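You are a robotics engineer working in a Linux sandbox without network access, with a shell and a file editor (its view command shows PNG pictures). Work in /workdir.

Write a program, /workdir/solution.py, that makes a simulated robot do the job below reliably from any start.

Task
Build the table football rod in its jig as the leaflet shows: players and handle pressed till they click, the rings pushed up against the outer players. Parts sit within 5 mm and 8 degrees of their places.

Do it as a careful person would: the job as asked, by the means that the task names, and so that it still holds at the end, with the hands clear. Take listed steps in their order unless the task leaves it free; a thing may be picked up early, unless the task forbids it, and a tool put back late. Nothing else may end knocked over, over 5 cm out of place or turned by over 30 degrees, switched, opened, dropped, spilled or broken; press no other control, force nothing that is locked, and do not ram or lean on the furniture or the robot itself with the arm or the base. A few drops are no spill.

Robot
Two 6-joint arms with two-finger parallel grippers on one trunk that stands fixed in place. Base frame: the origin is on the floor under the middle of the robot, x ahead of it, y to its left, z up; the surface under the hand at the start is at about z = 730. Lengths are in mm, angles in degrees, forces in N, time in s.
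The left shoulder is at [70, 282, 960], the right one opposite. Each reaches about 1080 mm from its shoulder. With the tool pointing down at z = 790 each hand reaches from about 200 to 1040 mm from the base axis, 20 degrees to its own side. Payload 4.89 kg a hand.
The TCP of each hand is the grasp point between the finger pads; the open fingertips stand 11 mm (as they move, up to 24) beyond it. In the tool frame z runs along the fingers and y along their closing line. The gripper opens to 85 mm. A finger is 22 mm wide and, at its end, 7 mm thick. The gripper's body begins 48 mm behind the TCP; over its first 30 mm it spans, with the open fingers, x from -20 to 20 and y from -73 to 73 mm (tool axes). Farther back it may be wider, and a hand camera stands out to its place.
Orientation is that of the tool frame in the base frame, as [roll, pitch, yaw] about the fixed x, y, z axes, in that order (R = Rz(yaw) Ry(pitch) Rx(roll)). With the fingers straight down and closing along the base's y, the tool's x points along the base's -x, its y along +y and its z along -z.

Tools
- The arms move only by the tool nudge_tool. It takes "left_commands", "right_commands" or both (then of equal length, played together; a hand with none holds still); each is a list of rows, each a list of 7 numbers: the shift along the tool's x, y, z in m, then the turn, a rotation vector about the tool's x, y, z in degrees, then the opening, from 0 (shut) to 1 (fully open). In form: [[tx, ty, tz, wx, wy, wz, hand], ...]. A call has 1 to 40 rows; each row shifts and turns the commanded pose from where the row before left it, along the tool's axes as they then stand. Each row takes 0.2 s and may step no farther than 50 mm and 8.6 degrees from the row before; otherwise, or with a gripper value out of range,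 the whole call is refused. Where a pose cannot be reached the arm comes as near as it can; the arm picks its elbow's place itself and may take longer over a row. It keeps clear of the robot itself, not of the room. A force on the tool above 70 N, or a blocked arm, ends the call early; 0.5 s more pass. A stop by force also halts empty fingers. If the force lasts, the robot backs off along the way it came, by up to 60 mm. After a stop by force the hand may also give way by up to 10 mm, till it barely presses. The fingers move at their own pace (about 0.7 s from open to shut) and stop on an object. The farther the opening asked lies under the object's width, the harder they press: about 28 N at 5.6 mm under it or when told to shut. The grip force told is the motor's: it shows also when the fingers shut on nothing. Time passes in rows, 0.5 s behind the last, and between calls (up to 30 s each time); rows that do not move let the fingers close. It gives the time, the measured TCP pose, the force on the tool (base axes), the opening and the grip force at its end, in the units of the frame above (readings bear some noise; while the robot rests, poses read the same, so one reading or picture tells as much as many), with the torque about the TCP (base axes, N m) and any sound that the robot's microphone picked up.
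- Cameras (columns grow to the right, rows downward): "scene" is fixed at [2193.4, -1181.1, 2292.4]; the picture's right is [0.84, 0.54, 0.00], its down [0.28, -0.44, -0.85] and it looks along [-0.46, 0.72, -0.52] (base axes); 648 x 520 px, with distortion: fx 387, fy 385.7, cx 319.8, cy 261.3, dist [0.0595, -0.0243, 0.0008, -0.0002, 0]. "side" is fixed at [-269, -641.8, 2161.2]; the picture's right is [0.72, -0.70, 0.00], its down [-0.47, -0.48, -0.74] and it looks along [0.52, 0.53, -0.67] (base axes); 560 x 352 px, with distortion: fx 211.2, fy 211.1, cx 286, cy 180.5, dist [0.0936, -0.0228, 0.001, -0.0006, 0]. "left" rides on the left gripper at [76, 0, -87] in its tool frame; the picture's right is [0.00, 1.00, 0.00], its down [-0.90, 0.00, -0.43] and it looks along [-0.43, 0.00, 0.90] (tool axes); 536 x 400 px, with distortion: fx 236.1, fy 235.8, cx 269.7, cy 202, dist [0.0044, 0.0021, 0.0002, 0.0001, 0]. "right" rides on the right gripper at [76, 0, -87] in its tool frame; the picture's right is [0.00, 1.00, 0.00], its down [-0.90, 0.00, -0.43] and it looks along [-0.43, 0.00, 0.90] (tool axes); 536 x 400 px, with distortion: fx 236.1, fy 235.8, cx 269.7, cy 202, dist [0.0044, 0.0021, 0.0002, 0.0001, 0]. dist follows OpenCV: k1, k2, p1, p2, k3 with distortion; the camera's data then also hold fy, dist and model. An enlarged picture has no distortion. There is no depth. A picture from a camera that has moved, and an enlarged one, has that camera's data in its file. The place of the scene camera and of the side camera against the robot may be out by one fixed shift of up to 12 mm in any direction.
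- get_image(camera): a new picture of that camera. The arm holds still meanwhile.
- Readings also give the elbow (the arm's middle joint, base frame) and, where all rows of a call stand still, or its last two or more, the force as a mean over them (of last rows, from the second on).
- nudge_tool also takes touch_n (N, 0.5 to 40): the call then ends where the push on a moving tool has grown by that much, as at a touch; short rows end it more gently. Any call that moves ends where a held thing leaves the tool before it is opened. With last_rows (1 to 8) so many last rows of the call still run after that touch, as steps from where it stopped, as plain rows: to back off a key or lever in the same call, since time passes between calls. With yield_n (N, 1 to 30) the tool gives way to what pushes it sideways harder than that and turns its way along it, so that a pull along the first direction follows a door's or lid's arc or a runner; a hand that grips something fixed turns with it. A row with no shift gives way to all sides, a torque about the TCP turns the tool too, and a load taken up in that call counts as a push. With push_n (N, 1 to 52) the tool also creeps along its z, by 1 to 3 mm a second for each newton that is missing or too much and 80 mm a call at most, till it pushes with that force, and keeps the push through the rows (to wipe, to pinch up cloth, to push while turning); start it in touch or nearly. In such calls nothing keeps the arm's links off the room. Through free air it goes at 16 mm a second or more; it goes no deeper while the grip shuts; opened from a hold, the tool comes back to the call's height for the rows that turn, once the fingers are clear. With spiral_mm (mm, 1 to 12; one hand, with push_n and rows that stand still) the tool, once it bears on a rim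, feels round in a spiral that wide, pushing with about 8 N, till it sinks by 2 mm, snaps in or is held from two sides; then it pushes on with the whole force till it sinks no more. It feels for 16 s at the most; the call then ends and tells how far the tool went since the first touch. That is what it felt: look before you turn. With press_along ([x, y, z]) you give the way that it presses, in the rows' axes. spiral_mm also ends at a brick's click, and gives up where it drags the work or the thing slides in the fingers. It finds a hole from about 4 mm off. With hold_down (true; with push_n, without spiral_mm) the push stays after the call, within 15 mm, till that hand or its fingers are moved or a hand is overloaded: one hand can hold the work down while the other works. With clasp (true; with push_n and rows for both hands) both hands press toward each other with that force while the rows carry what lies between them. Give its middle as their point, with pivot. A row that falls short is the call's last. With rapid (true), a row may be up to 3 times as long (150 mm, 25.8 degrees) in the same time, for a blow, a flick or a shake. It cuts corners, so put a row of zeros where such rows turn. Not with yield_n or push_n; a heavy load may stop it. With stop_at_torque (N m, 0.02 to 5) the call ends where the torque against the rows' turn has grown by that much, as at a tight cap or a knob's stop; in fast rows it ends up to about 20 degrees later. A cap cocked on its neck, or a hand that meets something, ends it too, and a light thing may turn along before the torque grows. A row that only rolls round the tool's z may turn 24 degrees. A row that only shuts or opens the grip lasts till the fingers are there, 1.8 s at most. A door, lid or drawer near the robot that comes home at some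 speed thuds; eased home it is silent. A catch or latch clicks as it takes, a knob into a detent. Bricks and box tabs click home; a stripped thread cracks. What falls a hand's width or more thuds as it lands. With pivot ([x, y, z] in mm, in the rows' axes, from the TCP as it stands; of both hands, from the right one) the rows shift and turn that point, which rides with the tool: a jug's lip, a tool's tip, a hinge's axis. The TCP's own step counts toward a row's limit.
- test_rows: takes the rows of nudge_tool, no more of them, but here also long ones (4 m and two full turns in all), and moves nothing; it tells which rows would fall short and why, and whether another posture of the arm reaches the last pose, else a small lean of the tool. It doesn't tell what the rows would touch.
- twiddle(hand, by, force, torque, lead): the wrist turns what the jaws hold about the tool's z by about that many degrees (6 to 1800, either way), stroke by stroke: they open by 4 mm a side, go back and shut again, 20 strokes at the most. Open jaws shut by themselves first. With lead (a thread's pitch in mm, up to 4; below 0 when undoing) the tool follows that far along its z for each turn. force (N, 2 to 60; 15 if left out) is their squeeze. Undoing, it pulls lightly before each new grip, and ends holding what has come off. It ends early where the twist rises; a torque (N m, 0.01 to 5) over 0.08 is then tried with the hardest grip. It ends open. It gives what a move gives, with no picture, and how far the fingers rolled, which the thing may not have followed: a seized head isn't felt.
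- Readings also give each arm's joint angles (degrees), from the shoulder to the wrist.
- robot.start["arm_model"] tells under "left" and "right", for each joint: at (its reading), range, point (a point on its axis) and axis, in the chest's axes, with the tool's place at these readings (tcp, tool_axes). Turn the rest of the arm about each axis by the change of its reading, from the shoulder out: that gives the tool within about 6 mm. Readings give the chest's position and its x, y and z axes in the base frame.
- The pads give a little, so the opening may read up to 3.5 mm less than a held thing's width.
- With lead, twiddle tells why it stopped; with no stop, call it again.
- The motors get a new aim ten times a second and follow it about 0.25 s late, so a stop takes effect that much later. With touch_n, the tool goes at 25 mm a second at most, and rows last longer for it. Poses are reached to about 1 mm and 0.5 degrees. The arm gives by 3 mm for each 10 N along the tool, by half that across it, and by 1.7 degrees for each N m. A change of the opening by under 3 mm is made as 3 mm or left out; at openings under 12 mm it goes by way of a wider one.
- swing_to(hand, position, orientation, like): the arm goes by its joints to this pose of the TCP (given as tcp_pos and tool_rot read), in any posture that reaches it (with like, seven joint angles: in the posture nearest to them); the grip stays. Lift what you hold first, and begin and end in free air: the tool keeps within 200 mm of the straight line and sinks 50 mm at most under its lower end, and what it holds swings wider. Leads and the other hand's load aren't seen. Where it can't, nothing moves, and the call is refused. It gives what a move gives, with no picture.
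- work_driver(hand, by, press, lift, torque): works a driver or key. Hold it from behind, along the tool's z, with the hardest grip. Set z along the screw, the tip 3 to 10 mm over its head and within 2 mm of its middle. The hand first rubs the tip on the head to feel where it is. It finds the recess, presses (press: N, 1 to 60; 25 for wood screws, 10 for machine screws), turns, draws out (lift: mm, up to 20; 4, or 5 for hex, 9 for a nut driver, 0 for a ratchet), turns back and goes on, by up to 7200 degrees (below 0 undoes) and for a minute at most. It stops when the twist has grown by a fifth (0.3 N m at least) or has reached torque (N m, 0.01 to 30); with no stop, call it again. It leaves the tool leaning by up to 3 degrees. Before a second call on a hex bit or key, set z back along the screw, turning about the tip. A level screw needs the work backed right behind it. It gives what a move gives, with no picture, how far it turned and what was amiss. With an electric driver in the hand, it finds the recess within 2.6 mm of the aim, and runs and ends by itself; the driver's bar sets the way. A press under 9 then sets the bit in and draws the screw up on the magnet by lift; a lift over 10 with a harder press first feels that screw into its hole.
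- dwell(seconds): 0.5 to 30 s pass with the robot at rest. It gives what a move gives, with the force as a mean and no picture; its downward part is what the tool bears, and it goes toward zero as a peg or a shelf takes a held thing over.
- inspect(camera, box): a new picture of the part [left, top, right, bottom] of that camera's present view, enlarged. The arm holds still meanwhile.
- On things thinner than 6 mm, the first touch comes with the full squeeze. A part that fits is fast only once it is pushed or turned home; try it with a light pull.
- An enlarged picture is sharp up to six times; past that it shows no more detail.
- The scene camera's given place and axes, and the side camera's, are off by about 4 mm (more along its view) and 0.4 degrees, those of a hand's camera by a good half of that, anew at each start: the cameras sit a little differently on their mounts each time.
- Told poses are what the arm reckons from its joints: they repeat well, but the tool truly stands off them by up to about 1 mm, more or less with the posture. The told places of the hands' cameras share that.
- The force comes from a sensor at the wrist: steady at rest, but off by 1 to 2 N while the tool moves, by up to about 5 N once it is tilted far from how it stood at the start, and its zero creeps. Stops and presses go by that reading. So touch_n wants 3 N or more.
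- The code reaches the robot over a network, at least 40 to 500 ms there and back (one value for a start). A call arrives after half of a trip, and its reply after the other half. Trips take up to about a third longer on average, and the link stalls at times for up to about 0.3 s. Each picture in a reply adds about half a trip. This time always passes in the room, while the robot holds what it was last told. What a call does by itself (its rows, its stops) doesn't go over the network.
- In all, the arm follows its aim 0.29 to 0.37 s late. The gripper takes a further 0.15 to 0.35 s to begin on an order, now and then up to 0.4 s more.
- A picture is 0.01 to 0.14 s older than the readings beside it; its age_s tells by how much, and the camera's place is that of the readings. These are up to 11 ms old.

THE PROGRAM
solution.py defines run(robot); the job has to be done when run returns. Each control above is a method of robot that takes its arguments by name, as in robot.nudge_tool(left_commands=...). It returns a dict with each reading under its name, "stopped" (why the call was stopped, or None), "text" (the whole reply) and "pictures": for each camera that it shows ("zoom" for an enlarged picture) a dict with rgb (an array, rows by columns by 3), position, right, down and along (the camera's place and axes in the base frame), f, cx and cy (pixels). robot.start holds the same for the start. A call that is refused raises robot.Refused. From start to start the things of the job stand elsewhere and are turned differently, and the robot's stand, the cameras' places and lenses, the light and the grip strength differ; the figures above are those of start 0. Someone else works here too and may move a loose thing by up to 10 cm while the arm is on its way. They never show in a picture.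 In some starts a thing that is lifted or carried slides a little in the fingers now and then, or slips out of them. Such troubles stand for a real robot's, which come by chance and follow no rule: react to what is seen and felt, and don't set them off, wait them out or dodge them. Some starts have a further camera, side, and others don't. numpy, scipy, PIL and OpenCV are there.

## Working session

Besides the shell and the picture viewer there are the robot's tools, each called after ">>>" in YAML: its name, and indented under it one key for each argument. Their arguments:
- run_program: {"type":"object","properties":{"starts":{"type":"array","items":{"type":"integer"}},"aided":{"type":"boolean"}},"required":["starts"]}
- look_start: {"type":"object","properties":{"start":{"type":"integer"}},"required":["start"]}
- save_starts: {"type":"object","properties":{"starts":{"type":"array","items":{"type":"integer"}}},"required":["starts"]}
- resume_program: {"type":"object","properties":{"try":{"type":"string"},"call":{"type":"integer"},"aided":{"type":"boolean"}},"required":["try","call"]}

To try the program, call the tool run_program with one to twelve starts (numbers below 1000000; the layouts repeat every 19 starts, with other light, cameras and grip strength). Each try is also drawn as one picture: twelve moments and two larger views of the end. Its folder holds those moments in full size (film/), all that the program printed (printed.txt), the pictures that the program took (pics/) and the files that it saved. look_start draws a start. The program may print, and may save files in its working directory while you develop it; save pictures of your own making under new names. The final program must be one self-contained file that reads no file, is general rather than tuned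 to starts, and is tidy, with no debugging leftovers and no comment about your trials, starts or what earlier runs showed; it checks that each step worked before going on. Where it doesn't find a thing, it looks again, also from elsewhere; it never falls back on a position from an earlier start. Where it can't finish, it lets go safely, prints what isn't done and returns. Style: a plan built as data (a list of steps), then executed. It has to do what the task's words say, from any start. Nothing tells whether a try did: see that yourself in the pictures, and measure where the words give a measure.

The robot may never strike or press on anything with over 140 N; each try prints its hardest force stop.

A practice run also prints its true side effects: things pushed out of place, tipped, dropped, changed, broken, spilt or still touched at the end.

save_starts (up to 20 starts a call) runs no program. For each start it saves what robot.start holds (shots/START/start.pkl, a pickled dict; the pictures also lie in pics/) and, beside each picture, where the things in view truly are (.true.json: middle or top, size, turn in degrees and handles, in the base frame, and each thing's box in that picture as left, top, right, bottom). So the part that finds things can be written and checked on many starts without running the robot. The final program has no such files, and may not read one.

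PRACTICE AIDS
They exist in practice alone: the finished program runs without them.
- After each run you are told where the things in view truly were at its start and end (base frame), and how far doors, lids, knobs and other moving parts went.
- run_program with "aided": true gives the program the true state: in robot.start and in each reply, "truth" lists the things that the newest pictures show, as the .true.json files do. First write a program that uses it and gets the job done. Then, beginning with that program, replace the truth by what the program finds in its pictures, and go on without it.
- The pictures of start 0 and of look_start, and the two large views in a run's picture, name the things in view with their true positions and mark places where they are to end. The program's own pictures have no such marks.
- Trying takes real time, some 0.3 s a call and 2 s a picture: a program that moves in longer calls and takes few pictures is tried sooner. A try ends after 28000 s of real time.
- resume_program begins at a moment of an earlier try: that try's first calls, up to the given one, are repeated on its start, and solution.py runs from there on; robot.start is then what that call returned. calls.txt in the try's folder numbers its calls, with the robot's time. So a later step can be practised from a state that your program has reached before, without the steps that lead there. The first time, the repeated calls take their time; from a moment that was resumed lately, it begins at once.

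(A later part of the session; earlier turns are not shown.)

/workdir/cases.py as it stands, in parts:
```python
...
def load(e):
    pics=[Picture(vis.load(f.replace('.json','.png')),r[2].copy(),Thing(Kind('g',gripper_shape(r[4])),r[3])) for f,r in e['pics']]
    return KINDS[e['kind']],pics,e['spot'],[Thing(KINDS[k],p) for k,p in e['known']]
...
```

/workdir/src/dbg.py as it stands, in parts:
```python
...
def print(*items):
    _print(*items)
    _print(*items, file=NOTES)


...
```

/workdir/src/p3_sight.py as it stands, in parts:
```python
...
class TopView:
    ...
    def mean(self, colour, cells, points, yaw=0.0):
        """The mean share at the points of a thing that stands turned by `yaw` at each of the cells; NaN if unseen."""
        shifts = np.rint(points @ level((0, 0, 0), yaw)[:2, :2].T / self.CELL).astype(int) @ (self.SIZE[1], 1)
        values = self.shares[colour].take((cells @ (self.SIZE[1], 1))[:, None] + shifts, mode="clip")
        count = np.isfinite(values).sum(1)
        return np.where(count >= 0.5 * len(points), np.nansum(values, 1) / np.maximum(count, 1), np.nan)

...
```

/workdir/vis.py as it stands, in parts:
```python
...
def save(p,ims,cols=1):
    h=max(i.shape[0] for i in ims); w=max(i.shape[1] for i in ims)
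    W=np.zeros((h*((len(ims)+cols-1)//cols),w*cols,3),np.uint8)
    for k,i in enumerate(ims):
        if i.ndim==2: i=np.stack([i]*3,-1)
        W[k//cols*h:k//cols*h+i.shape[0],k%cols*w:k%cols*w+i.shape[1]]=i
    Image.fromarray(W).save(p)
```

```bash
cd /workdir && sed -n 1230,1610p solution.py
```

```text
                if arm:
                    return arm, hold, way
        self.misses += 1
        if self.misses > 1:
            self.shove(thing, target)
        raise Trouble(f"no hand could take the {kind.name} where it lay")

    def ways_to_shove(self, thing, target):
        """The ways on which the shut fingers can push a part to where it is easily taken, lengthwise first."""
        kind, middle, hand = thing.kind, thing.kind.middle(thing.pose)[:3, 3], hand_points(0)
        body = carry(thing.pose, kind.shape.points())
        upper = body[(body[:, 2] > middle[2]) & ~blocked(body, body, self.known)]
        for turn, far in product((0, 180, 90, -90), (25, 50, 260 if kind is ROD else 90)):
            heading = yaw_of(thing.pose) + turn
            ahead = level((0, 0, 0), heading)[:3, 0]
            plain = ways_to_take(Thing(kind, frame(ahead * far) @ thing.pose), target)[:12]
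            if (blocked(upper, upper + ahead * far, self.known).any()
                    or not any(self.hand_fits(tool, hold.width + 4) for tool, hold in plain)):
                continue
            for rise, room, tilt, yaw in product((-9, -3, 4), (20, 14), (0, 25, -25), (0, 90, -90, 180)):
                tips = middle + ahead * (((body - middle) @ ahead).min() - room) + (0, 0, rise)
                tool = backed(tool_pose(tips, heading + yaw, tilt), fingertip(0))
                way = [backed(tool, 32), tool, frame(ahead * (far + room - 10)) @ tool]
                if (clear(hand, way[:2], [thing]) and clear(hand, way, self.known)
                        and all(self.hand_fits(pose, -10) for pose in way[1:])):
                    yield way

    def shove(self, thing, target):
        """Pushes a part out of a tight spot, if there is a way."""
        for near, tool, end in islice(self.ways_to_shove(thing, target), 12):
            arm = self.arm_for(near, tool, end)
            if arm:
                arm.opening = 0
                self.travel(arm, near)
                arm.close_in(tool, thing.kind)
                arm.feel(end, step=4)
                self.last_seen[thing.kind] = arm.pose @ inverse(tool) @ thing.pose
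                arm.go(backed(arm.pose, 32), within=8)
                return

    def take(self, thing, place):
        """Picks a part up after a look from above and a close one. Gives the arm, None if it's gone, and the hold."""
        kind = thing.kind
        self.forget(thing)
        for height, doubts in ((48, (5, 2, 5)), (0, (2, 1.5, 2)), (0, None)):
            on_table = kind in SHELLS and thing.pose[2, 2] > 0.999 and abs(thing.pose[2, 3] - self.jig[2, 3]) < 4
            if on_table:
                thing.pose = level((*thing.pose[:2, 3], self.jig[2, 3]), yaw_of(thing.pose))
            arm, hold, way = self.plan_grasp(thing, place)
            arm.opening, stop = hold.width + 10, raised(backed(way[0], 32), height)
            if doubts or not slight(inverse(arm.pose) @ stop, 8):
                self.travel(arm, stop)
            if doubts:
                picture = arm.look(thing.pose[:3, 3], 100 if kind.length > 50 else 50)
                along, up, yaw = doubts
                loose = lying(thing.pose, along, up * (0.05 if on_table else 1), yaw * (0.15 if kind is ROD else 1))
                turns = (0, 180) if kind is HANDLE else (0,)
                pose, support = best_turn([picture], kind, thing.pose, turns, loose, self.hiders(arm))
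                if support < SURE:
                    return None, hold
                thing.pose = pose
        self.misses += 1
        arm.go(backed(way[0], 30))
        arm.grasp(kind, way[0], hold)
        arm.way, self.misses, self.searches = way, 0, 0
        arm.go(*way[1:], within=8)
        return arm, hold

    def put_down(self, arm):
        self.travel(arm, arm.way[-1])
        arm.feel(*arm.way[-2:0:-1], raised(arm.way[0], -5), force=4, step=4)
        arm.release()
        arm.go(backed(arm.pose, 32), within=8)

    def hand_over(self, giver):
        """Passes a shell that is upside down to the other hand, which takes it from its other face."""
        def stance(arm, y, tilt):
            return tool_pose((400, y * arm.outward, TABLE + 250), 90 * arm.outward, tilt)

        taker, kind = self.other(giver), giver.load.kind
        fingertips = carry(inverse(giver.load.pose), (0, 0, fingertip(giver.width)))
        grip = CHEST if fingertips[0] < 0 else HIPS
        self.travel(giver, stance(giver, 120, 0), within=8)
        self.out, taker.opening = [giver, taker], grip[2] + 10
        try:
            taker.go(stance(taker, 220, 0), within=8)
            giver.go(stance(giver, 20, 75))
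            shell = giver.held()[0].pose
            choices = [Hold(grip_pose(grip, flip, tilt), grip[2], 0) for flip in (0, 180) for tilt in (0, -15, -30)]
            hold = min(choices, key=lambda h: np.linalg.norm(turn_of(inverse(shell @ h.tool) @ stance(taker, 0, 75))))
            taker.go(backed(shell @ hold.tool, 45))
            fingers = Thing(Kind("gripper", gripper_shape(giver.width)), giver.pose)
            found, support = locate([taker.look(shell[:3, 3], 100)], kind, shell, (2.5, 2, 1.5, 0, 2, 1), [fingers])
            tool = (found if support > 0.4 else shell) @ hold.tool
            taker.go(backed(tool, 25))
            taker.grasp(kind, tool, hold)
            taker.way = []
            giver.release()
        finally:
            for arm in sorted(self.out, key=lambda arm: arm.load is not None):
                arm.go(backed(arm.pose, 50), stance(arm, 220, 0), within=8)
        return taker

    def free_way(self, arm):
        """The way down to a free part of the table for a shell, face up or leaning so that it falls face up."""
        kind, load = arm.load.kind, arm.load.pose
        spots = sorted(product(np.arange(340, self.jig[0, 3] + 60, 40), np.arange(-520, 521, 40)),
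                       key=lambda spot: np.linalg.norm(spot - np.array([450, 330 * arm.outward])))
        for spot in spots:
            area = np.c_[patch((-85, 85), (-85, 85), (13, 13)) + spot, np.full(169, self.jig[2, 3])]
            if (self.ground.at("green", area) > 0.5).mean() < 0.8 or blocked(area + (0, 0, 60), area, self.known).any():
                continue
            for roll, yaw in product((0, 55, -55), (0, 180, 90, -90)):
                pose = level((*spot, self.jig[2, 3] + (18 if roll else 7)), yaw) @ kind.rolled(roll)
                tool = pose @ inverse(load)
                if tool[2, 2] < -0.7 and abs(yaw_of(tool)) < 100 and self.hand_fits(tool, 34) \
                        and arm.can_reach(self.route(arm.pose, tool)):
                    return [tool, raised(tool, 25)]
        raise Trouble(f"there is no room for the {kind.name}")

    def fetch(self, kind, place):
        """Gives the arm that has picked up a part for a place, or None if the place is filled already."""
        for _ in range(8):
            if not self.placed(kind, place):
                self.search(kind)
            if self.placed(kind, place):
                return None
            if missing(kind, self.loose) == kind.count:
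                self.survey()
            things = [thing for thing in self.loose if thing.kind is kind]
            if not things:
                break
            arm, hold = self.take(things[self.misses % len(things)], place)
            if arm and hold.direct:
                return arm
            if arm:
                arm = self.hand_over(arm) if hold.tool[2, 2] > 0.5 else arm
                self.park(self.other(arm))
                arm.way = self.free_way(arm)
                self.put_down(arm)
        raise Trouble(f"no {kind.name} is to be had")

    # ---------------------------------------------------------- the steps

    def lay(self, kind, place):
        """Lowers a shell or the rod into its place, trying a little to each side till it sinks in."""
        arm = self.fetch(kind, place)
        if not arm:
            return
        for tries, (dx, dy) in enumerate(NEST_TRIES):
            target = self.aim_at(arm, kind, place, wary=tries % 2)
            tool = target @ frame((dy, dx, 0) if kind is ROD else (dx, dy, 0)) @ inverse(arm.load.pose)
            arm.go(raised(tool, 24), raised(tool, 16))
            arm.go(raised(tool, 9))
            arm.feel(raised(tool, -3), force=4)
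            if arm.pose[2, 3] - tool[2, 3] < (2.5 if kind is FRONT else 2):    # a front shell rests on the pegs
                break
        else:
            raise Trouble(f"the {kind.name} does not sink into its place")
        arm.release()
        arm.go(raised(arm.pose, 45))
        loose = (1.5, 1.5, 1.5, 0, *((0.15, 0.15) if kind is ROD else (1.5, 1)))
        picture = arm.look() if kind is ROD else arm.look(target[:3, 3], 100)
        pose, support = identify([picture], kind, target, loose, self.hiders(arm))
        miss = inverse(target) @ pose
        if support < 0.4 or np.linalg.norm(miss[:3, 3]) > 3 or np.linalg.norm(turn_of(miss)) > 2.5:
            raise Trouble(f"the {kind.name} does not lie in its place")
        self.built.append(Thing(kind, pose))

    def aim_at(self, arm, kind, place, wary):
        """Holds the load over its place and measures both. Gives where the load has to go."""
        target, aside = arm.jig @ place, -np.copysign(42, place[1, 3]) * (kind is FRONT)
        self.travel(arm, target @ frame((0, aside, 24)) @ inverse(arm.load.pose))
        pictures = [arm.look(), arm.look(carry(target, (-15, aside / 2, 10)), 80)]
        self.find_load(arm, pictures, wary)
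        if kind is FRONT:
            found, support = locate(pictures, BACK, raised(target, PEDESTAL - AXIS), (1, 0.8, 0.3, 0, 0, 0.5),
                                    self.hiders(arm, but=self.placed(BACK, place)))
            found = raised(found, AXIS - PEDESTAL)
        else:
            found, support = locate(pictures, JIG, arm.jig, (0.5, 0.5, 0.2, 0, 0, 0.05), self.hiders(arm)[1:])
            found = found @ place
        return found if support > 0.4 else target

    def press(self, kind, place, must_click=True):
        """Presses a front shell down with the shut fingers till it clicks."""
        self.lay(kind, place)
        arm = self.nearest_arms(self.jig @ place)[0]
        tool = arm.jig @ place @ grip_pose((13, 14, 0))
        self.travel(arm, raised(tool, 20))
        arm.grip(0)
        if not arm.feel(raised(tool, -4), force=4, step=3) or arm.pose[2, 3] - tool[2, 3] > 2.5:
            self.forget(self.placed(kind, place))
            raise Trouble(f"the {kind.name} does not sit on its pegs")
        clicked = arm.press(-arm.jig[:3, 2])
        arm.go(raised(tool, 20))
        if must_click and not clicked:
            raise Trouble(f"the {kind.name} did not click")

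    def joints(self):
        """How many parts have clicked home and not popped open since."""
        return sum(arm.clicks - arm.pops for arm in self.arms.values())

    def press_again(self, kind, place):
        """Presses a player once more while one of them is open; a pop does not tell which."""
        if self.joints() < len(NESTS):
            self.press(kind, place, must_click=False)

    def count_joints(self, *_):
        if self.joints() <= len(NESTS):
            raise Trouble("a player or the handle is not clicked home")

    def thread(self, kind, place):
        """Slips a ring or the handle over the rod's end and slides it up to what is there."""
        arm = self.fetch(kind, place)
        if not arm:
            return
        to_end = level((0, 0, 0), yaw_of(place) - yaw_of(ROD_PLACE)) @ frame(((ROD.length + kind.length) / 2, 0, 0))
        entry, mouth = arm.jig @ ROD_PLACE @ to_end, ((15 if kind is HANDLE else 5) - kind.length / 2, 0, 0)

        def tool(inward, dy=0, dz=0):
            return entry @ frame((-inward, dy, dz)) @ inverse(arm.load.pose)

        def depth():
            return -(inverse(entry) @ arm.held()[0].pose)[0, 3]

        self.travel(arm, tool(-12))
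        for tries, (dy, dz) in enumerate(BORE_TRIES):
            pictures = [arm.look(carry(entry, mouth), 48)]
            self.find_load(arm, pictures, wary=tries % 2)
            rod, _ = locate(pictures, TIPS, arm.jig @ ROD_PLACE, (2, 1.3, 0.2, 0, 0, 0),
                            self.hiders(arm, but=self.placed(ROD, ROD_PLACE)))
            entry = rod @ to_end
            arm.go(tool(-4, dy, dz))
            arm.feel(tool(12, dy, dz))
            if kind.squeeze:
                self.find_load(arm, [arm.look(carry(entry, mouth), 48)], wary=True)
            if depth() > 7:
                self.slide(arm, entry[:3, 0], place)
            if depth() > 20:
                break
            arm.go(frame(entry[:3, 0] * (depth() + 12)) @ arm.aim)
        else:
            raise Trouble(f"the {kind.name} does not go onto the rod")
        self.built.append(arm.held()[0])
        arm.release()
        self.gap(arm, self.built[-1], place)

    @staticmethod
    def slide(arm, outward, place):
        """Slides the load along the rod to its place, or as far as it goes lightly."""
        rest = (inverse(arm.held()[0].pose) @ arm.jig @ place)[0, 3]
        home = frame(outward * (rest + 0.5) - (0, 0, 0.4)) @ arm.aim
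        for _ in range(3):
            arm.feel(home, step=4)
            if distance(arm.pose, home) < 4:
                break

    def gap(self, arm, thing, place):
        """How far a part on the rod stands out beyond its place, reckoned from the outer player."""
        kind, nest = thing.kind, level((0, np.copysign(NESTS[0], place[1, 3]), AXIS))
        self.travel(arm, raised(thing.pose @ grip_pose(kind.grips[0]), 45))
        picture = arm.look()
        pose, support = identify([picture], kind, thing.pose, (4, 0.8, 0.5, 0, 0, 0.5), self.hiders(arm, but=thing))
        if support < 0.35:
            self.forget(thing)
            raise Trouble(f"the {kind.name} is not made out on the rod")
        thing.pose = pose
        player, sure = locate([picture], FRONT, arm.jig @ nest, (1, 1, 0.3, 0, 0, 0.5),
                              self.hiders(arm, but=self.placed(FRONT, nest)))
        jig = frame(player[:3, 3] - (arm.jig @ nest)[:3, 3]) @ arm.jig if sure > SURE else arm.jig
        return (inverse(jig @ place) @ pose)[0, 3]

    def push_up(self, kind, place):
        """Pushes the outermost ring till the rings lie against the player, or the handle till it clicks."""
        self.thread(kind, place)
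        thing = self.placed(kind, place)
        arm = self.nearest_arms(thing.pose)[0]
        behind = {BUFFER: (30, -6, 19), HANDLE: (66, -6, 0)}.get(kind)
        arm.opening = behind[2] if behind else kind.grips[0][2] + 10
        gap = self.gap(arm, thing, place)
        if kind is BEARING and gap < 1.2:    # the handle has pushed it home already
            return
        middle = arm.jig @ place
        middle[:3, 3] = thing.pose[:3, 3]
        tool, inward = middle @ grip_pose(behind or kind.grips[0]), -middle[:3, 0]
        arm.go(raised(tool, 40))
        arm.close_in(tool, kind)
        if not behind:
            arm.grip(0)
        arm.feel(frame(inward * (gap + {BUFFER: 5.5, HANDLE: 8}.get(kind, 0.5))) @ tool)
        clicked = kind is HANDLE and arm.press(inward)
        thing.pose = frame(inward * gap) @ thing.pose
        if behind:
            arm.go(frame(-3 * inward) @ arm.aim)
        else:
            arm.release()
        if kind is HANDLE and not clicked:
            raise Trouble("the handle did not click")
        if abs(self.gap(arm, thing, place)) > (4 if kind is HANDLE else 2):
            raise Trouble(f"the {kind.name} is not yet home")

    def recover(self):
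        """Puts back what is held and lifts the hands."""
        for arm in list(self.out):
            if arm.load:
                arm.way = arm.way or self.free_way(arm)
                self.put_down(arm)
            arm.grip(arm.opening)
            arm.go(aloft(arm.pose), within=8)


# ------------------------------------------------------------------ the plan

@dataclass
class Step:
    text: str
    action: object
    kind: Kind = None
    place: np.ndarray = None    # in the jig's axes
    vital: bool = True          # whether the later steps need it


PLAYERS = tuple(zip(("left", "middle", "right"), NESTS))
PLAN = [
    Step("find the jig and the parts", Job.survey),
    *(Step(f"lay the {name} back shell", Job.lay, BACK, level((0, y, PEDESTAL))) for name, y in PLAYERS),
    Step("lay the rod", Job.lay, ROD, ROD_PLACE),
    *(step for name, y in PLAYERS for step in (
        Step(f"lay the {name} front shell", Job.lay, FRONT, level((0, y, AXIS))),
        Step(f"press the {name} player shut", Job.press, FRONT, level((0, y, AXIS)), vital=False))),
    Step("thread the left spacer", Job.thread, SPACER, on_rod(213)),
    Step("thread the left buffer", Job.thread, BUFFER, on_rod(233)),
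    Step("thread the right spacer", Job.thread, SPACER, on_rod(-213)),
    Step("thread the right buffer", Job.thread, BUFFER, on_rod(-233)),
    Step("thread the bearing", Job.thread, BEARING, on_rod(-257)),
    Step("put the handle on", Job.thread, HANDLE, on_rod(-335)),
    *(Step(f"press the {name} player if it has popped open", Job.press_again, FRONT, level((0, y, AXIS)), vital=False)
      for name, y in PLAYERS),
    Step("press the handle home", Job.push_up, HANDLE, on_rod(-335), vital=False),
    Step("push the right rings up", Job.push_up, BEARING, on_rod(-257), vital=False),
    Step("push the left rings up", Job.push_up, BUFFER, on_rod(233), vital=False),
    Step("make sure that the players and the handle hold", Job.count_joints),
]
ATTEMPTS = 7


def attempt(text, action, *arguments):
    try:
        action(*arguments)
        return True
    except Exception as trouble:
        print(f"Trouble in '{text}': {trouble}")
        return False


def carry_out(job, step):
    """Does one step, recovering and trying again where something goes wrong."""
    for _ in range(ATTEMPTS):
        if attempt(step.text, step.action, job, step.kind, step.place):
            return True
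        if not attempt("recover", job.recover):
            attempt("recover", job.recover)
    return False


def run(robot):
    job, undone = Job(robot), []
    for step in PLAN:
        if any(earlier.vital for earlier in undone) or not carry_out(job, step):
            undone.append(step)
    for arm in job.arms.values():
        attempt("clear the hands", job.park, arm)
    print("Not done: " + "; ".join(step.text for step in undone) if undone else "The rod is built.")
```

```bash
cd /workdir && ls runs/064_start701 && head -c 600 runs/064_start701/calls.txt && echo && awk '{print substr($0,1,170)}' runs/064_start701/calls.txt | sed -n 255,400p
```

```text
calls.txt
film
film.png
pics
printed.txt
solution.py
1 3.3 s nudge_tool
2 6.1 s nudge_tool
3 7.3 s nudge_tool
4 7.5 s get_image
5 9.9 s nudge_tool
6 10.1 s get_image
7 12.8 s nudge_tool
8 13.0 s get_image
9 15.5 s nudge_tool
10 15.6 s get_image
11 19.0 s nudge_tool
12 21.8 s nudge_tool
13 22.0 s get_image
14 24.3 s nudge_tool
15 24.5 s get_image
16 30.7 s nudge_tool
17 30.8 s get_image
18 35.2 s nudge_tool
19 35.4 s get_image
20 40.5 s nudge_tool
21 40.7 s get_image
22 45.8 s nudge_tool
23 46.0 s get_image
24 59.4 s nudge_tool
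25 62.1 s nudge_tool
26 67.9 s nudge_tool
27 71.8 s nudge_tool
28 71.9 s get_image
29 76.2 s nudge_tool
30 76.4 s get_im
255 448.6 s nudge_tool
256 450.0 s nudge_tool
257 450.1 s get_image
258 451.0 s test_rows
259 453.8 s nudge_tool
260 454.0 s inspect
261 454.9 s test_rows
262 456.3 s nudge_tool
263 456.5 s inspect
264 457.5 s test_rows
265 458.6 s nudge_tool
266 461.2 s nudge_tool
267 463.9 s nudge_tool
268 465.1 s nudge_tool
269 466.8 s nudge_tool
270 470.0 s nudge_tool
271 470.2 s inspect
272 471.8 s nudge_tool
273 474.1 s nudge_tool
274 474.2 s inspect
275 475.7 s nudge_tool
276 475.9 s inspect
277 477.5 s nudge_tool
278 479.6 s nudge_tool
279 479.8 s inspect
280 481.2 s nudge_tool
281 481.3 s inspect
282 482.8 s nudge_tool
283 484.8 s nudge_tool
284 484.9 s inspect
285 486.4 s nudge_tool
286 486.5 s inspect
287 488.0 s nudge_tool
288 490.1 s nudge_tool
289 490.2 s inspect
290 491.6 s nudge_tool
291 491.9 s inspect
292 493.5 s nudge_tool
293 495.2 s nudge_tool
294 495.4 s inspect
295 496.8 s nudge_tool
296 496.9 s inspect
297 498.4 s nudge_tool
298 500.2 s nudge_tool
299 500.4 s inspect
300 501.9 s nudge_tool
301 502.1 s inspect
302 503.6 s nudge_tool
303 505.6 s nudge_tool
304 505.8 s inspect
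305 507.1 s nudge_tool
306 507.3 s inspect
307 508.9 s nudge_tool
308 510.8 s nudge_tool
309 511.0 s inspect
310 512.4 s nudge_tool
311 512.6 s inspect
312 514.2 s nudge_tool
313 516.1 s nudge_tool
314 516.3 s inspect
315 517.8 s nudge_tool
316 518.0 s inspect
317 519.6 s nudge_tool
318 521.5 s nudge_tool
319 521.7 s inspect
320 523.0 s nudge_tool
321 523.2 s inspect
322 524.9 s nudge_tool
323 526.6 s nudge_tool
324 526.8 s inspect
325 528.1 s nudge_tool
326 528.3 s inspect
327 529.9 s nudge_tool
328 531.7 s nudge_tool
329 531.9 s inspect
330 533.3 s nudge_tool
331 533.5 s inspect
332 535.2 s nudge_tool
333 537.0 s nudge_tool
334 537.2 s inspect
335 538.7 s nudge_tool
336 538.8 s inspect
337 540.4 s nudge_tool
338 542.2 s nudge_tool
339 542.4 s inspect
340 543.8 s nudge_tool
341 547.0 s nudge_tool
342 548.1 s nudge_tool
343 552.9 s nudge_tool
344 554.4 s nudge_tool
345 555.4 s nudge_tool
346 556.5 s nudge_tool
347 557.5 s nudge_tool
348 562.2 s nudge_tool
349 562.4 s test_rows
350 568.0 s nudge_tool
351 568.2 s inspect
352 570.9 s nudge_tool
353 571.1 s inspect
354 573.8 s nudge_tool
355 574.0 s inspect
356 607.9 s nudge_tool
357 608.1 s test_rows
358 613.1 s nudge_tool
359 614.2 s nudge_tool
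360 614.3 s inspect
361 615.2 s test_rows
362 616.7 s nudge_tool
363 616.9 s inspect
364 617.6 s test_rows
365 618.7 s nudge_tool
366 621.1 s nudge_tool
367 623.5 s nudge_tool
368 624.7 s nudge_tool
369 626.3 s nudge_tool
370 629.6 s nudge_tool
371 629.8 s inspect
372 631.2 s nudge_tool
373 634.3 s nudge_tool
374 634.4 s inspect
375 637.9 s nudge_tool
376 639.3 s nudge_tool
377 640.8 s nudge_tool
378 640.9 s get_image
379 645.8 s nudge_tool
380 646.0 s test_rows
381 651.1 s nudge_tool
382 651.2 s inspect
383 652.1 s test_rows
384 653.5 s nudge_tool
385 653.7 s inspect
386 654.6 s test_rows
387 655.6 s nudge_tool
388 658.1 s nudge_tool
389 659.7 s nudge_tool
390 661.4 s nudge_tool
391 665.2 s nudge_tool
392 665.4 s inspect
393 667.0 s nudge_tool
394 669.1 s nudge_tool
395 670.1 s nudge_tool
396 670.3 s inspect
397 671.9 s nudge_tool
398 673.8 s nudge_tool
399 674.8 s nudge_tool
400 675.0 s inspect
```

```bash
cd /workdir && ls runs/064_start701/pics | grep png | tr '\n' ' '; cat mont.py
```

```text
000_left.png 000_right.png 000_scene.png 000_side.png 005_right.png 007_right.png 010_right.png 012_right.png 016_left.png 019_left.png 022_left.png 024_left.png 027_left.png 030_left.png 037_right.png 040_right.png 043_right.png 046_right.png 055_zoom.png 059_zoom.png 067_left.png 068_zoom.png 075_zoom.png 081_zoom.png 084_zoom.png 092_right.png 093_zoom.png 100_zoom.png 104_zoom.png 107_zoom.png 115_right.png 116_zoom.png 121_right.png 122_zoom.png 129_zoom.png 132_zoom.png 136_zoom.png 143_right.png 144_zoom.png 151_right.png 156_zoom.png 159_zoom.png 166_left.png 167_zoom.png 174_zoom.png 193_zoom.png 197_zoom.png 204_left.png 205_zoom.png 212_zoom.png 234_zoom.png 237_zoom.png 246_right.png 247_zoom.png 254_zoom.png 275_zoom.png 278_zoom.png 285_zoom.png 292_left.png 295_zoom.png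 298_zoom.png 307_zoom.png 310_zoom.png 312_zoom.png 315_zoom.png 317_zoom.png 320_zoom.png 322_zoom.png 325_zoom.png 327_zoom.png 331_zoom.png 333_zoom.png 336_zoom.png 338_zoom.png 341_zoom.png 343_zoom.png 346_zoom.png 348_zoom.png 351_zoom.png 353_zoom.png 357_zoom.png 359_zoom.png 362_zoom.png 364_zoom.png 367_zoom.png 369_zoom.png 372_zoom.png 374_zoom.png 377_zoom.png 390_zoom.png 392_zoom.png 394_zoom.png 400_zoom.png 403_zoom.png 411_zoom.png 414_zoom.png 419_left.png 423_zoom.png 426_zoom.png 433_zoom.png 437_zoom.png 442_zoom.png 446_zoom.png 450_zoom.png 454_zoom.png 458_zoom.png 462_zoom.png 466_zoom.png 473_zoom.png 481_zoom.png 485_zoom.png 489_zoom.png 493_zoom.png 507_zoom.png 509_zoom.png 511_zoom.png 517_zoom.png 520_zoom.png 528_zoom.png 532_zoom.png 538_right.png 541_zoom.png 544_zoom.png 553_zoom.png 556_zoom.png 560_right.png 563_zoom.png 566_zoom.png 574_zoom.png 580_right.png 583_zoom.png 586_zoom.png 593_zoom.png 599_right.png 601_right.png 616_right.png 618_right.png 622_left.png 629_left.png import sys
from PIL import Image
out,cols,rotf=sys.argv[1],int(sys.argv[2]),int(sys.argv[3]); fs=sys.argv[4:]
ims=[Image.open(f).convert('RGB') for f in fs]
w=max(i.width for i in ims);h=max(i.height for i in ims)
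W=Image.new('RGB',(w*cols,h*((len(ims)+cols-1)//cols)))
for k,i in enumerate(ims): W.paste(i.rotate(180) if rotf else i,(k%cols*w,k//cols*h))
W.save(out)
```

```bash
cd /workdir && P=runs/064_start701/pics && python3 mont.py v/a701.png 3 0 $P/275_zoom.png $P/278_zoom.png $P/307_zoom.png $P/310_zoom.png $P/312_zoom.png $P/315_zoom.png $P/374_zoom.png $P/411_zoom.png $P/414_zoom.png && python3 mont.py v/b701.png 3 0 $P/423_zoom.png $P/426_zoom.png $P/433_zoom.png $P/437_zoom.png $P/446_zoom.png $P/473_zoom.png $P/493_zoom.png $P/520_zoom.png $P/528_zoom.png && python3 -c "
from PIL import Image
for f in 'ab':
    i=Image.open(f'v/{f}701.png'); print(i.size)"
```

```text
(1608, 1188)
(1608, 1188)
```

View /workdir/v/a701.png

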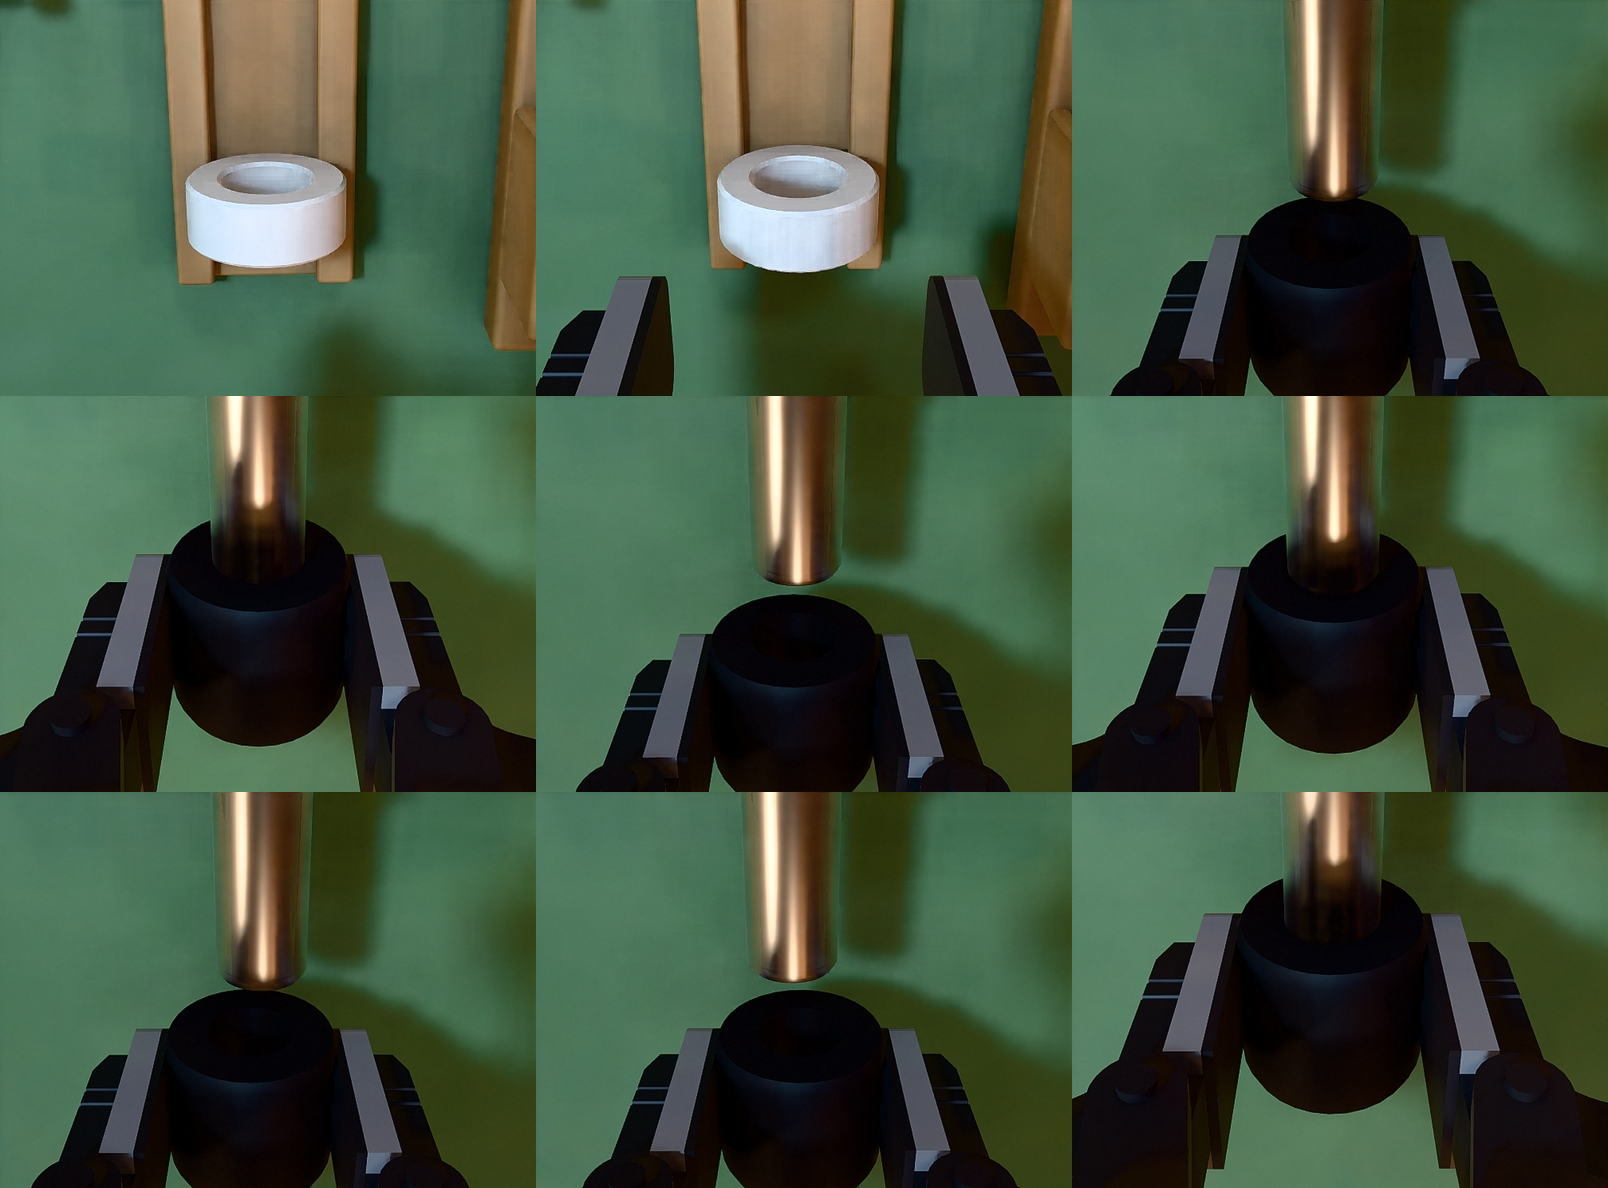

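View /workdir/v/b701.png

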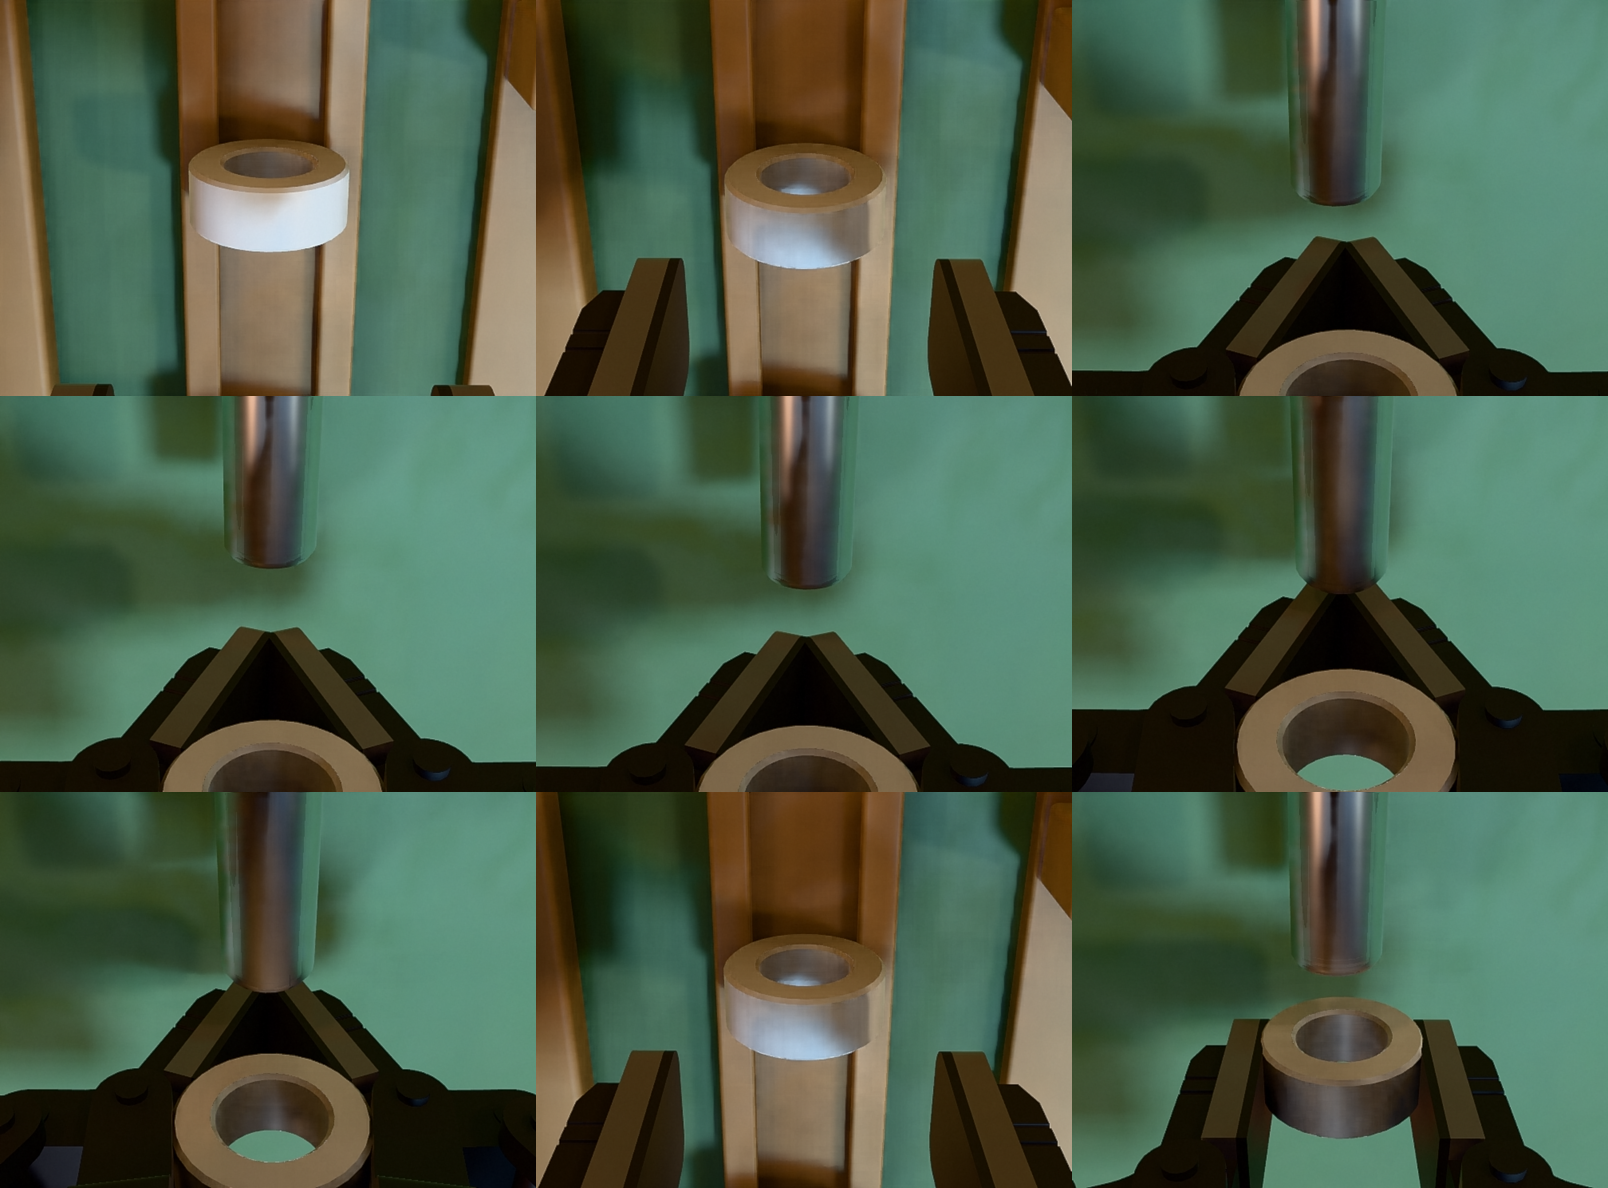

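```bash
cd /workdir && export OMP_NUM_THREADS=1 && cat build.sh && cat src/p8* src/p9* 2>/dev/null | head -80; ls src; ls runs/0[45]*/log.pkl | wc -l; python3 - <<'P'
import json
for n in (307,374,411,414,310):
    d=json.load(open(f'runs/064_start701/pics/{n}_zoom.json')); print(n,{k:d[k] for k in d if k in('f','cx','cy','position')})
P
```

```text
cd /workdir; cat src/p[0-7]_*.py src/dbg.py > solution.py; python3 -c "import ast;ast.parse(open('solution.py').read())"; python3 -m pyflakes solution.py 2>/dev/null; wc -l solution.py
dbg.py
old_rest.py
p0_pose.py
p1_shape.py
p2_picture.py
p3_sight.py
p4_parts.py
p5_arm.py
p6_job.py
p7_plan.py
x_arm0.py
43
307 {'position': [626.4, 172.8, 876.8], 'f': 648.1, 'cx': 261.6, 'cy': 162.1}
374 {'position': [628.1, 171.5, 878.0], 'f': 652.6, 'cx': 254.7, 'cy': 163.3}
411 {'position': [624.8, 172.9, 876.6], 'f': 643.8, 'cx': 268.5, 'cy': 163.7}
414 {'position': [626.4, 147.1, 877.1], 'f': 723.9, 'cx': 264.0, 'cy': 39.9}
310 {'position': [625.7, 157.3, 877.0], 'f': 696.6, 'cx': 262.7, 'cy': 79.7}
```

```bash
cd /workdir && export OMP_NUM_THREADS=1 && cat src/dbg.py | head -70; python3 - <<'P'
import json, numpy as np
from PIL import Image
for n in (307,374,411):
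    d=json.load(open(f'runs/064_start701/pics/{n}_zoom.json'))
    im=np.asarray(Image.open(f'runs/064_start701/pics/{n}_zoom.png').convert('RGB')).astype(float)
    for r in (250,300):
        row=im[r-2:r+3].mean(0); grey=(row[:,2]>60)&(row[:,2]>row[:,1])
        x=np.flatnonzero(np.diff(grey.astype(int)))
        print(n,r,x, np.round((x-d['cx'])/d['f']*1000,1))
P
```

```text
import pickle, time, sys, resource, base64, zlib
LOG, STATES, NOTES = [], {}, open("notes.txt", "w", buffering=1)
RESUME = None
_locate, _run, _carry_out, _print = locate, run, carry_out, print


def note(*items):
    def show(v):
        if isinstance(v, np.ndarray) and v.shape == (4, 4):
            return "(%.1f %.1f %.1f | %.1f %.1f %.1f)" % (*v[:3, 3], *turn_of(v))
        if isinstance(v, np.ndarray):
            return "[" + " ".join("%.1f" % x for x in v) + "]"
        return "%.2f" % v if isinstance(v, (float, np.floating)) else str(v)
    _print(*map(show, items), file=NOTES)


def print(*items):
    _print(*items)
    _print(*items, file=NOTES)


def locate(pictures, kind, guess, loose, hiders=(), loose_mount=(0, 0, 0, 0, 0, 0)):
    pics = [(p.told.copy(), p.centre, p.mount.copy(), p.gripper.pose, p.gripper.kind.shape.solids[0, 1] * 2 + 1) for p in pictures]
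    out = _locate(pictures, kind, guess, loose, hiders, loose_mount)
    LOG.append(dict(pics=pics, kind=kind.name, guess=guess.copy(), loose=np.array(loose), by=sys._getframe(2 if sys._getframe(1).f_code.co_name == "identify" else 1).f_code.co_name,
                    hiders=[(t.kind.name, t.pose.copy()) for t in hiders], out=out))
    return out


def carry_out(job, step):
    spy = job.arms["left"].robot
    dump = lambda things: [(t.kind.name, t.pose.copy()) for t in things]
    STATES[step.text] = dict(call=spy.n, fixed=dump(job.fixed), built=dump(job.built), loose=dump(job.loose), surveys=job.surveys,
                             out=[a.side for a in job.out], green=None if job.ground is None else np.packbits(job.ground.shares["green"] > 0.5),
                             arms={s: dict(jig=a.jig, mount=a.mount.copy(), opening=a.opening, aim=a.aim, pose=a.pose) for s, a in job.arms.items()})
    note("AT call", spy.n, "cpu", time.process_time(), "MB", resource.getrusage(resource.RUSAGE_SELF).ru_maxrss // 1024)
    return _carry_out(job, step)


class Spy:
    def __init__(self, robot):
        self._r, self.start, self.Refused, self.known, self.n, self.last = robot, robot.start, robot.Refused, [], 0, None
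        self.see(robot.start, True)

    def see(self, reply, quiet=False):
        self.truth = reply.get("truth") or []
        for t in self.truth:
            c = np.array(t["centre"])
            if not any(n == t["name"] and np.abs(c - k).max() < 3 for n, k in self.known):
                self.known.append((t["name"], c))
                if not quiet and "nozzle" not in t["name"]:
                    note("      TRUE", t["name"], t["centre"], t["yaw"], t["tilt"], t["foot_top_z"])

    def __getattr__(self, name):
        def call(**k):
            self.n += 1
            reply = getattr(self._r, name)(**k)
            if name in ("get_image", "inspect"):
                self.see(reply)
            elif name == "nudge_tool":
                self.last, text = reply, reply["text"]
                if "heard" in text or (reply["stopped"] and "as much as was asked" not in str(reply["stopped"])):
                    note("      CALL", self.n, reply.get("clock"), str(reply["stopped"])[:100], text[text.find("heard"):][:40].split("\n")[0] if "heard" in text else "")
            return reply
        return call


def resumed_job(spy):
307 250 [139 165 349 374] [-189.2 -149.1  134.9  173.4]
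307 300 [123 153 360 390] [-213.9 -167.6  151.8  198.1]
374 250 [132 158 342 368] [-188.  -148.2  133.8  173.6]
374 300 [116 146 353 383] [-212.5 -166.6  150.6  196.6]
411 250 [147 172 355 380] [-188.7 -149.9  134.4  173.2]
411 300 [130 161 366 396] [-215.1 -167.   151.4  198. ]
```

```bash
cd /workdir && export OMP_NUM_THREADS=1 && python3 - <<'P'
import json, numpy as np, cv2
from PIL import Image
out=[]
for n in (310,315,341,377,414,411):
    d=json.load(open(f'runs/064_start701/pics/{n}_zoom.json'))
    im=np.asarray(Image.open(f'runs/064_start701/pics/{n}_zoom.png').convert('RGB'))
    s=1100/d['f']
    M=np.array([[s,0,250-d['cx']*s],[0,s,60-d['cy']*s]])
    w=cv2.warpAffine(im,M,(500,520),flags=cv2.INTER_CUBIC)
    w=np.uint8(255*(w/255.)**0.4)
    for y in range(0,520,40): w[y,::4]=(255,255,0)
    out.append(w)
Image.fromarray(np.vstack([np.hstack(out[:3]),np.hstack(out[3:])])).save('v/c701.png')
for n in (307,310,312,315,317,320,322,325,327,331,333,336,338,341,343,346,348,351,353,357,359,362,364,367,369,372,374,377,411,414):
    d=json.load(open(f'runs/064_start701/pics/{n}_zoom.json')); print(n,d['position'],np.round(d['along'],3),np.round(d['right'],3))
P
```

```text
307 [626.4, 172.8, 876.8] [-0.002  0.429 -0.903] [-1.     0.002  0.003]
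310 [625.7, 157.3, 877.0] [ 0.002  0.428 -0.904] [-1.     0.01   0.003]
312 [626.9, 173.9, 877.3] [-0.002  0.428 -0.904] [-1.     0.002  0.003]
315 [625.2, 159.7, 875.8] [ 0.005  0.424 -0.906] [-1.     0.002 -0.005]
317 [625.2, 172.0, 875.8] [ 0.005  0.424 -0.906] [-1.     0.002 -0.005]
320 [625.8, 156.9, 877.4] [-0.002  0.432 -0.902] [-1.     0.001  0.003]
322 [626.2, 171.5, 877.4] [-0.002  0.433 -0.902] [-1.     0.001  0.003]
325 [624.8, 159.9, 877.1] [-0.     0.422 -0.906] [-1. -0.  0.]
327 [624.5, 173.4, 878.0] [ 0.     0.422 -0.907] [-1.  0. -0.]
331 [624.2, 159.4, 875.4] [-0.001  0.426 -0.904] [-1.    -0.002  0.   ]
333 [623.6, 170.4, 875.5] [-0.001  0.425 -0.905] [-1.    -0.001  0.   ]
336 [625.2, 159.0, 878.0] [-0.001  0.43  -0.903] [-1.    -0.003 -0.   ]
338 [624.2, 171.3, 878.0] [ 0.003  0.43  -0.903] [-1.     0.007 -0.   ]
341 [625.8, 156.2, 877.1] [ 0.003  0.429 -0.903] [-1.     0.007  0.   ]
343 [625.6, 171.4, 876.8] [ 0.002  0.43  -0.903] [-1.     0.007  0.   ]
346 [627.9, 159.9, 876.3] [-0.005  0.424 -0.906] [-1.    -0.002  0.004]
348 [627.9, 171.8, 876.0] [-0.005  0.423 -0.906] [-1.    -0.002  0.005]
351 [625.5, 157.8, 877.8] [ 0.004  0.425 -0.905] [-1.     0.004 -0.003]
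353 [625.6, 171.9, 878.0] [ 0.005  0.425 -0.905] [-1.     0.004 -0.003]
357 [625.9, 159.1, 880.0] [ 0.003  0.431 -0.902] [-1.     0.004 -0.002]
359 [625.7, 172.2, 880.1] [ 0.004  0.43  -0.903] [-1.     0.004 -0.002]
362 [626.3, 159.7, 874.1] [-0.005  0.425 -0.905] [-1.    -0.004  0.003]
364 [626.2, 171.5, 873.9] [-0.005  0.424 -0.906] [-1.    -0.005  0.004]
367 [623.0, 158.7, 875.9] [ 0.002  0.432 -0.902] [-1.     0.003 -0.001]
369 [622.7, 171.0, 876.1] [ 0.003  0.43  -0.903] [-1.     0.004 -0.001]
372 [628.0, 159.5, 877.9] [-0.001  0.425 -0.905] [-1.     0.004  0.004]
374 [628.1, 171.5, 878.0] [-0.001  0.424 -0.906] [-1.     0.004  0.003]
377 [625.7, 158.8, 880.5] [-0.001  0.433 -0.902] [-1.    -0.005 -0.001]
411 [624.8, 172.9, 876.6] [-0.     0.432 -0.902] [-1.     0.003  0.001]
414 [626.4, 147.1, 877.1] [-0.     0.432 -0.902] [-1.     0.003  0.002]
```

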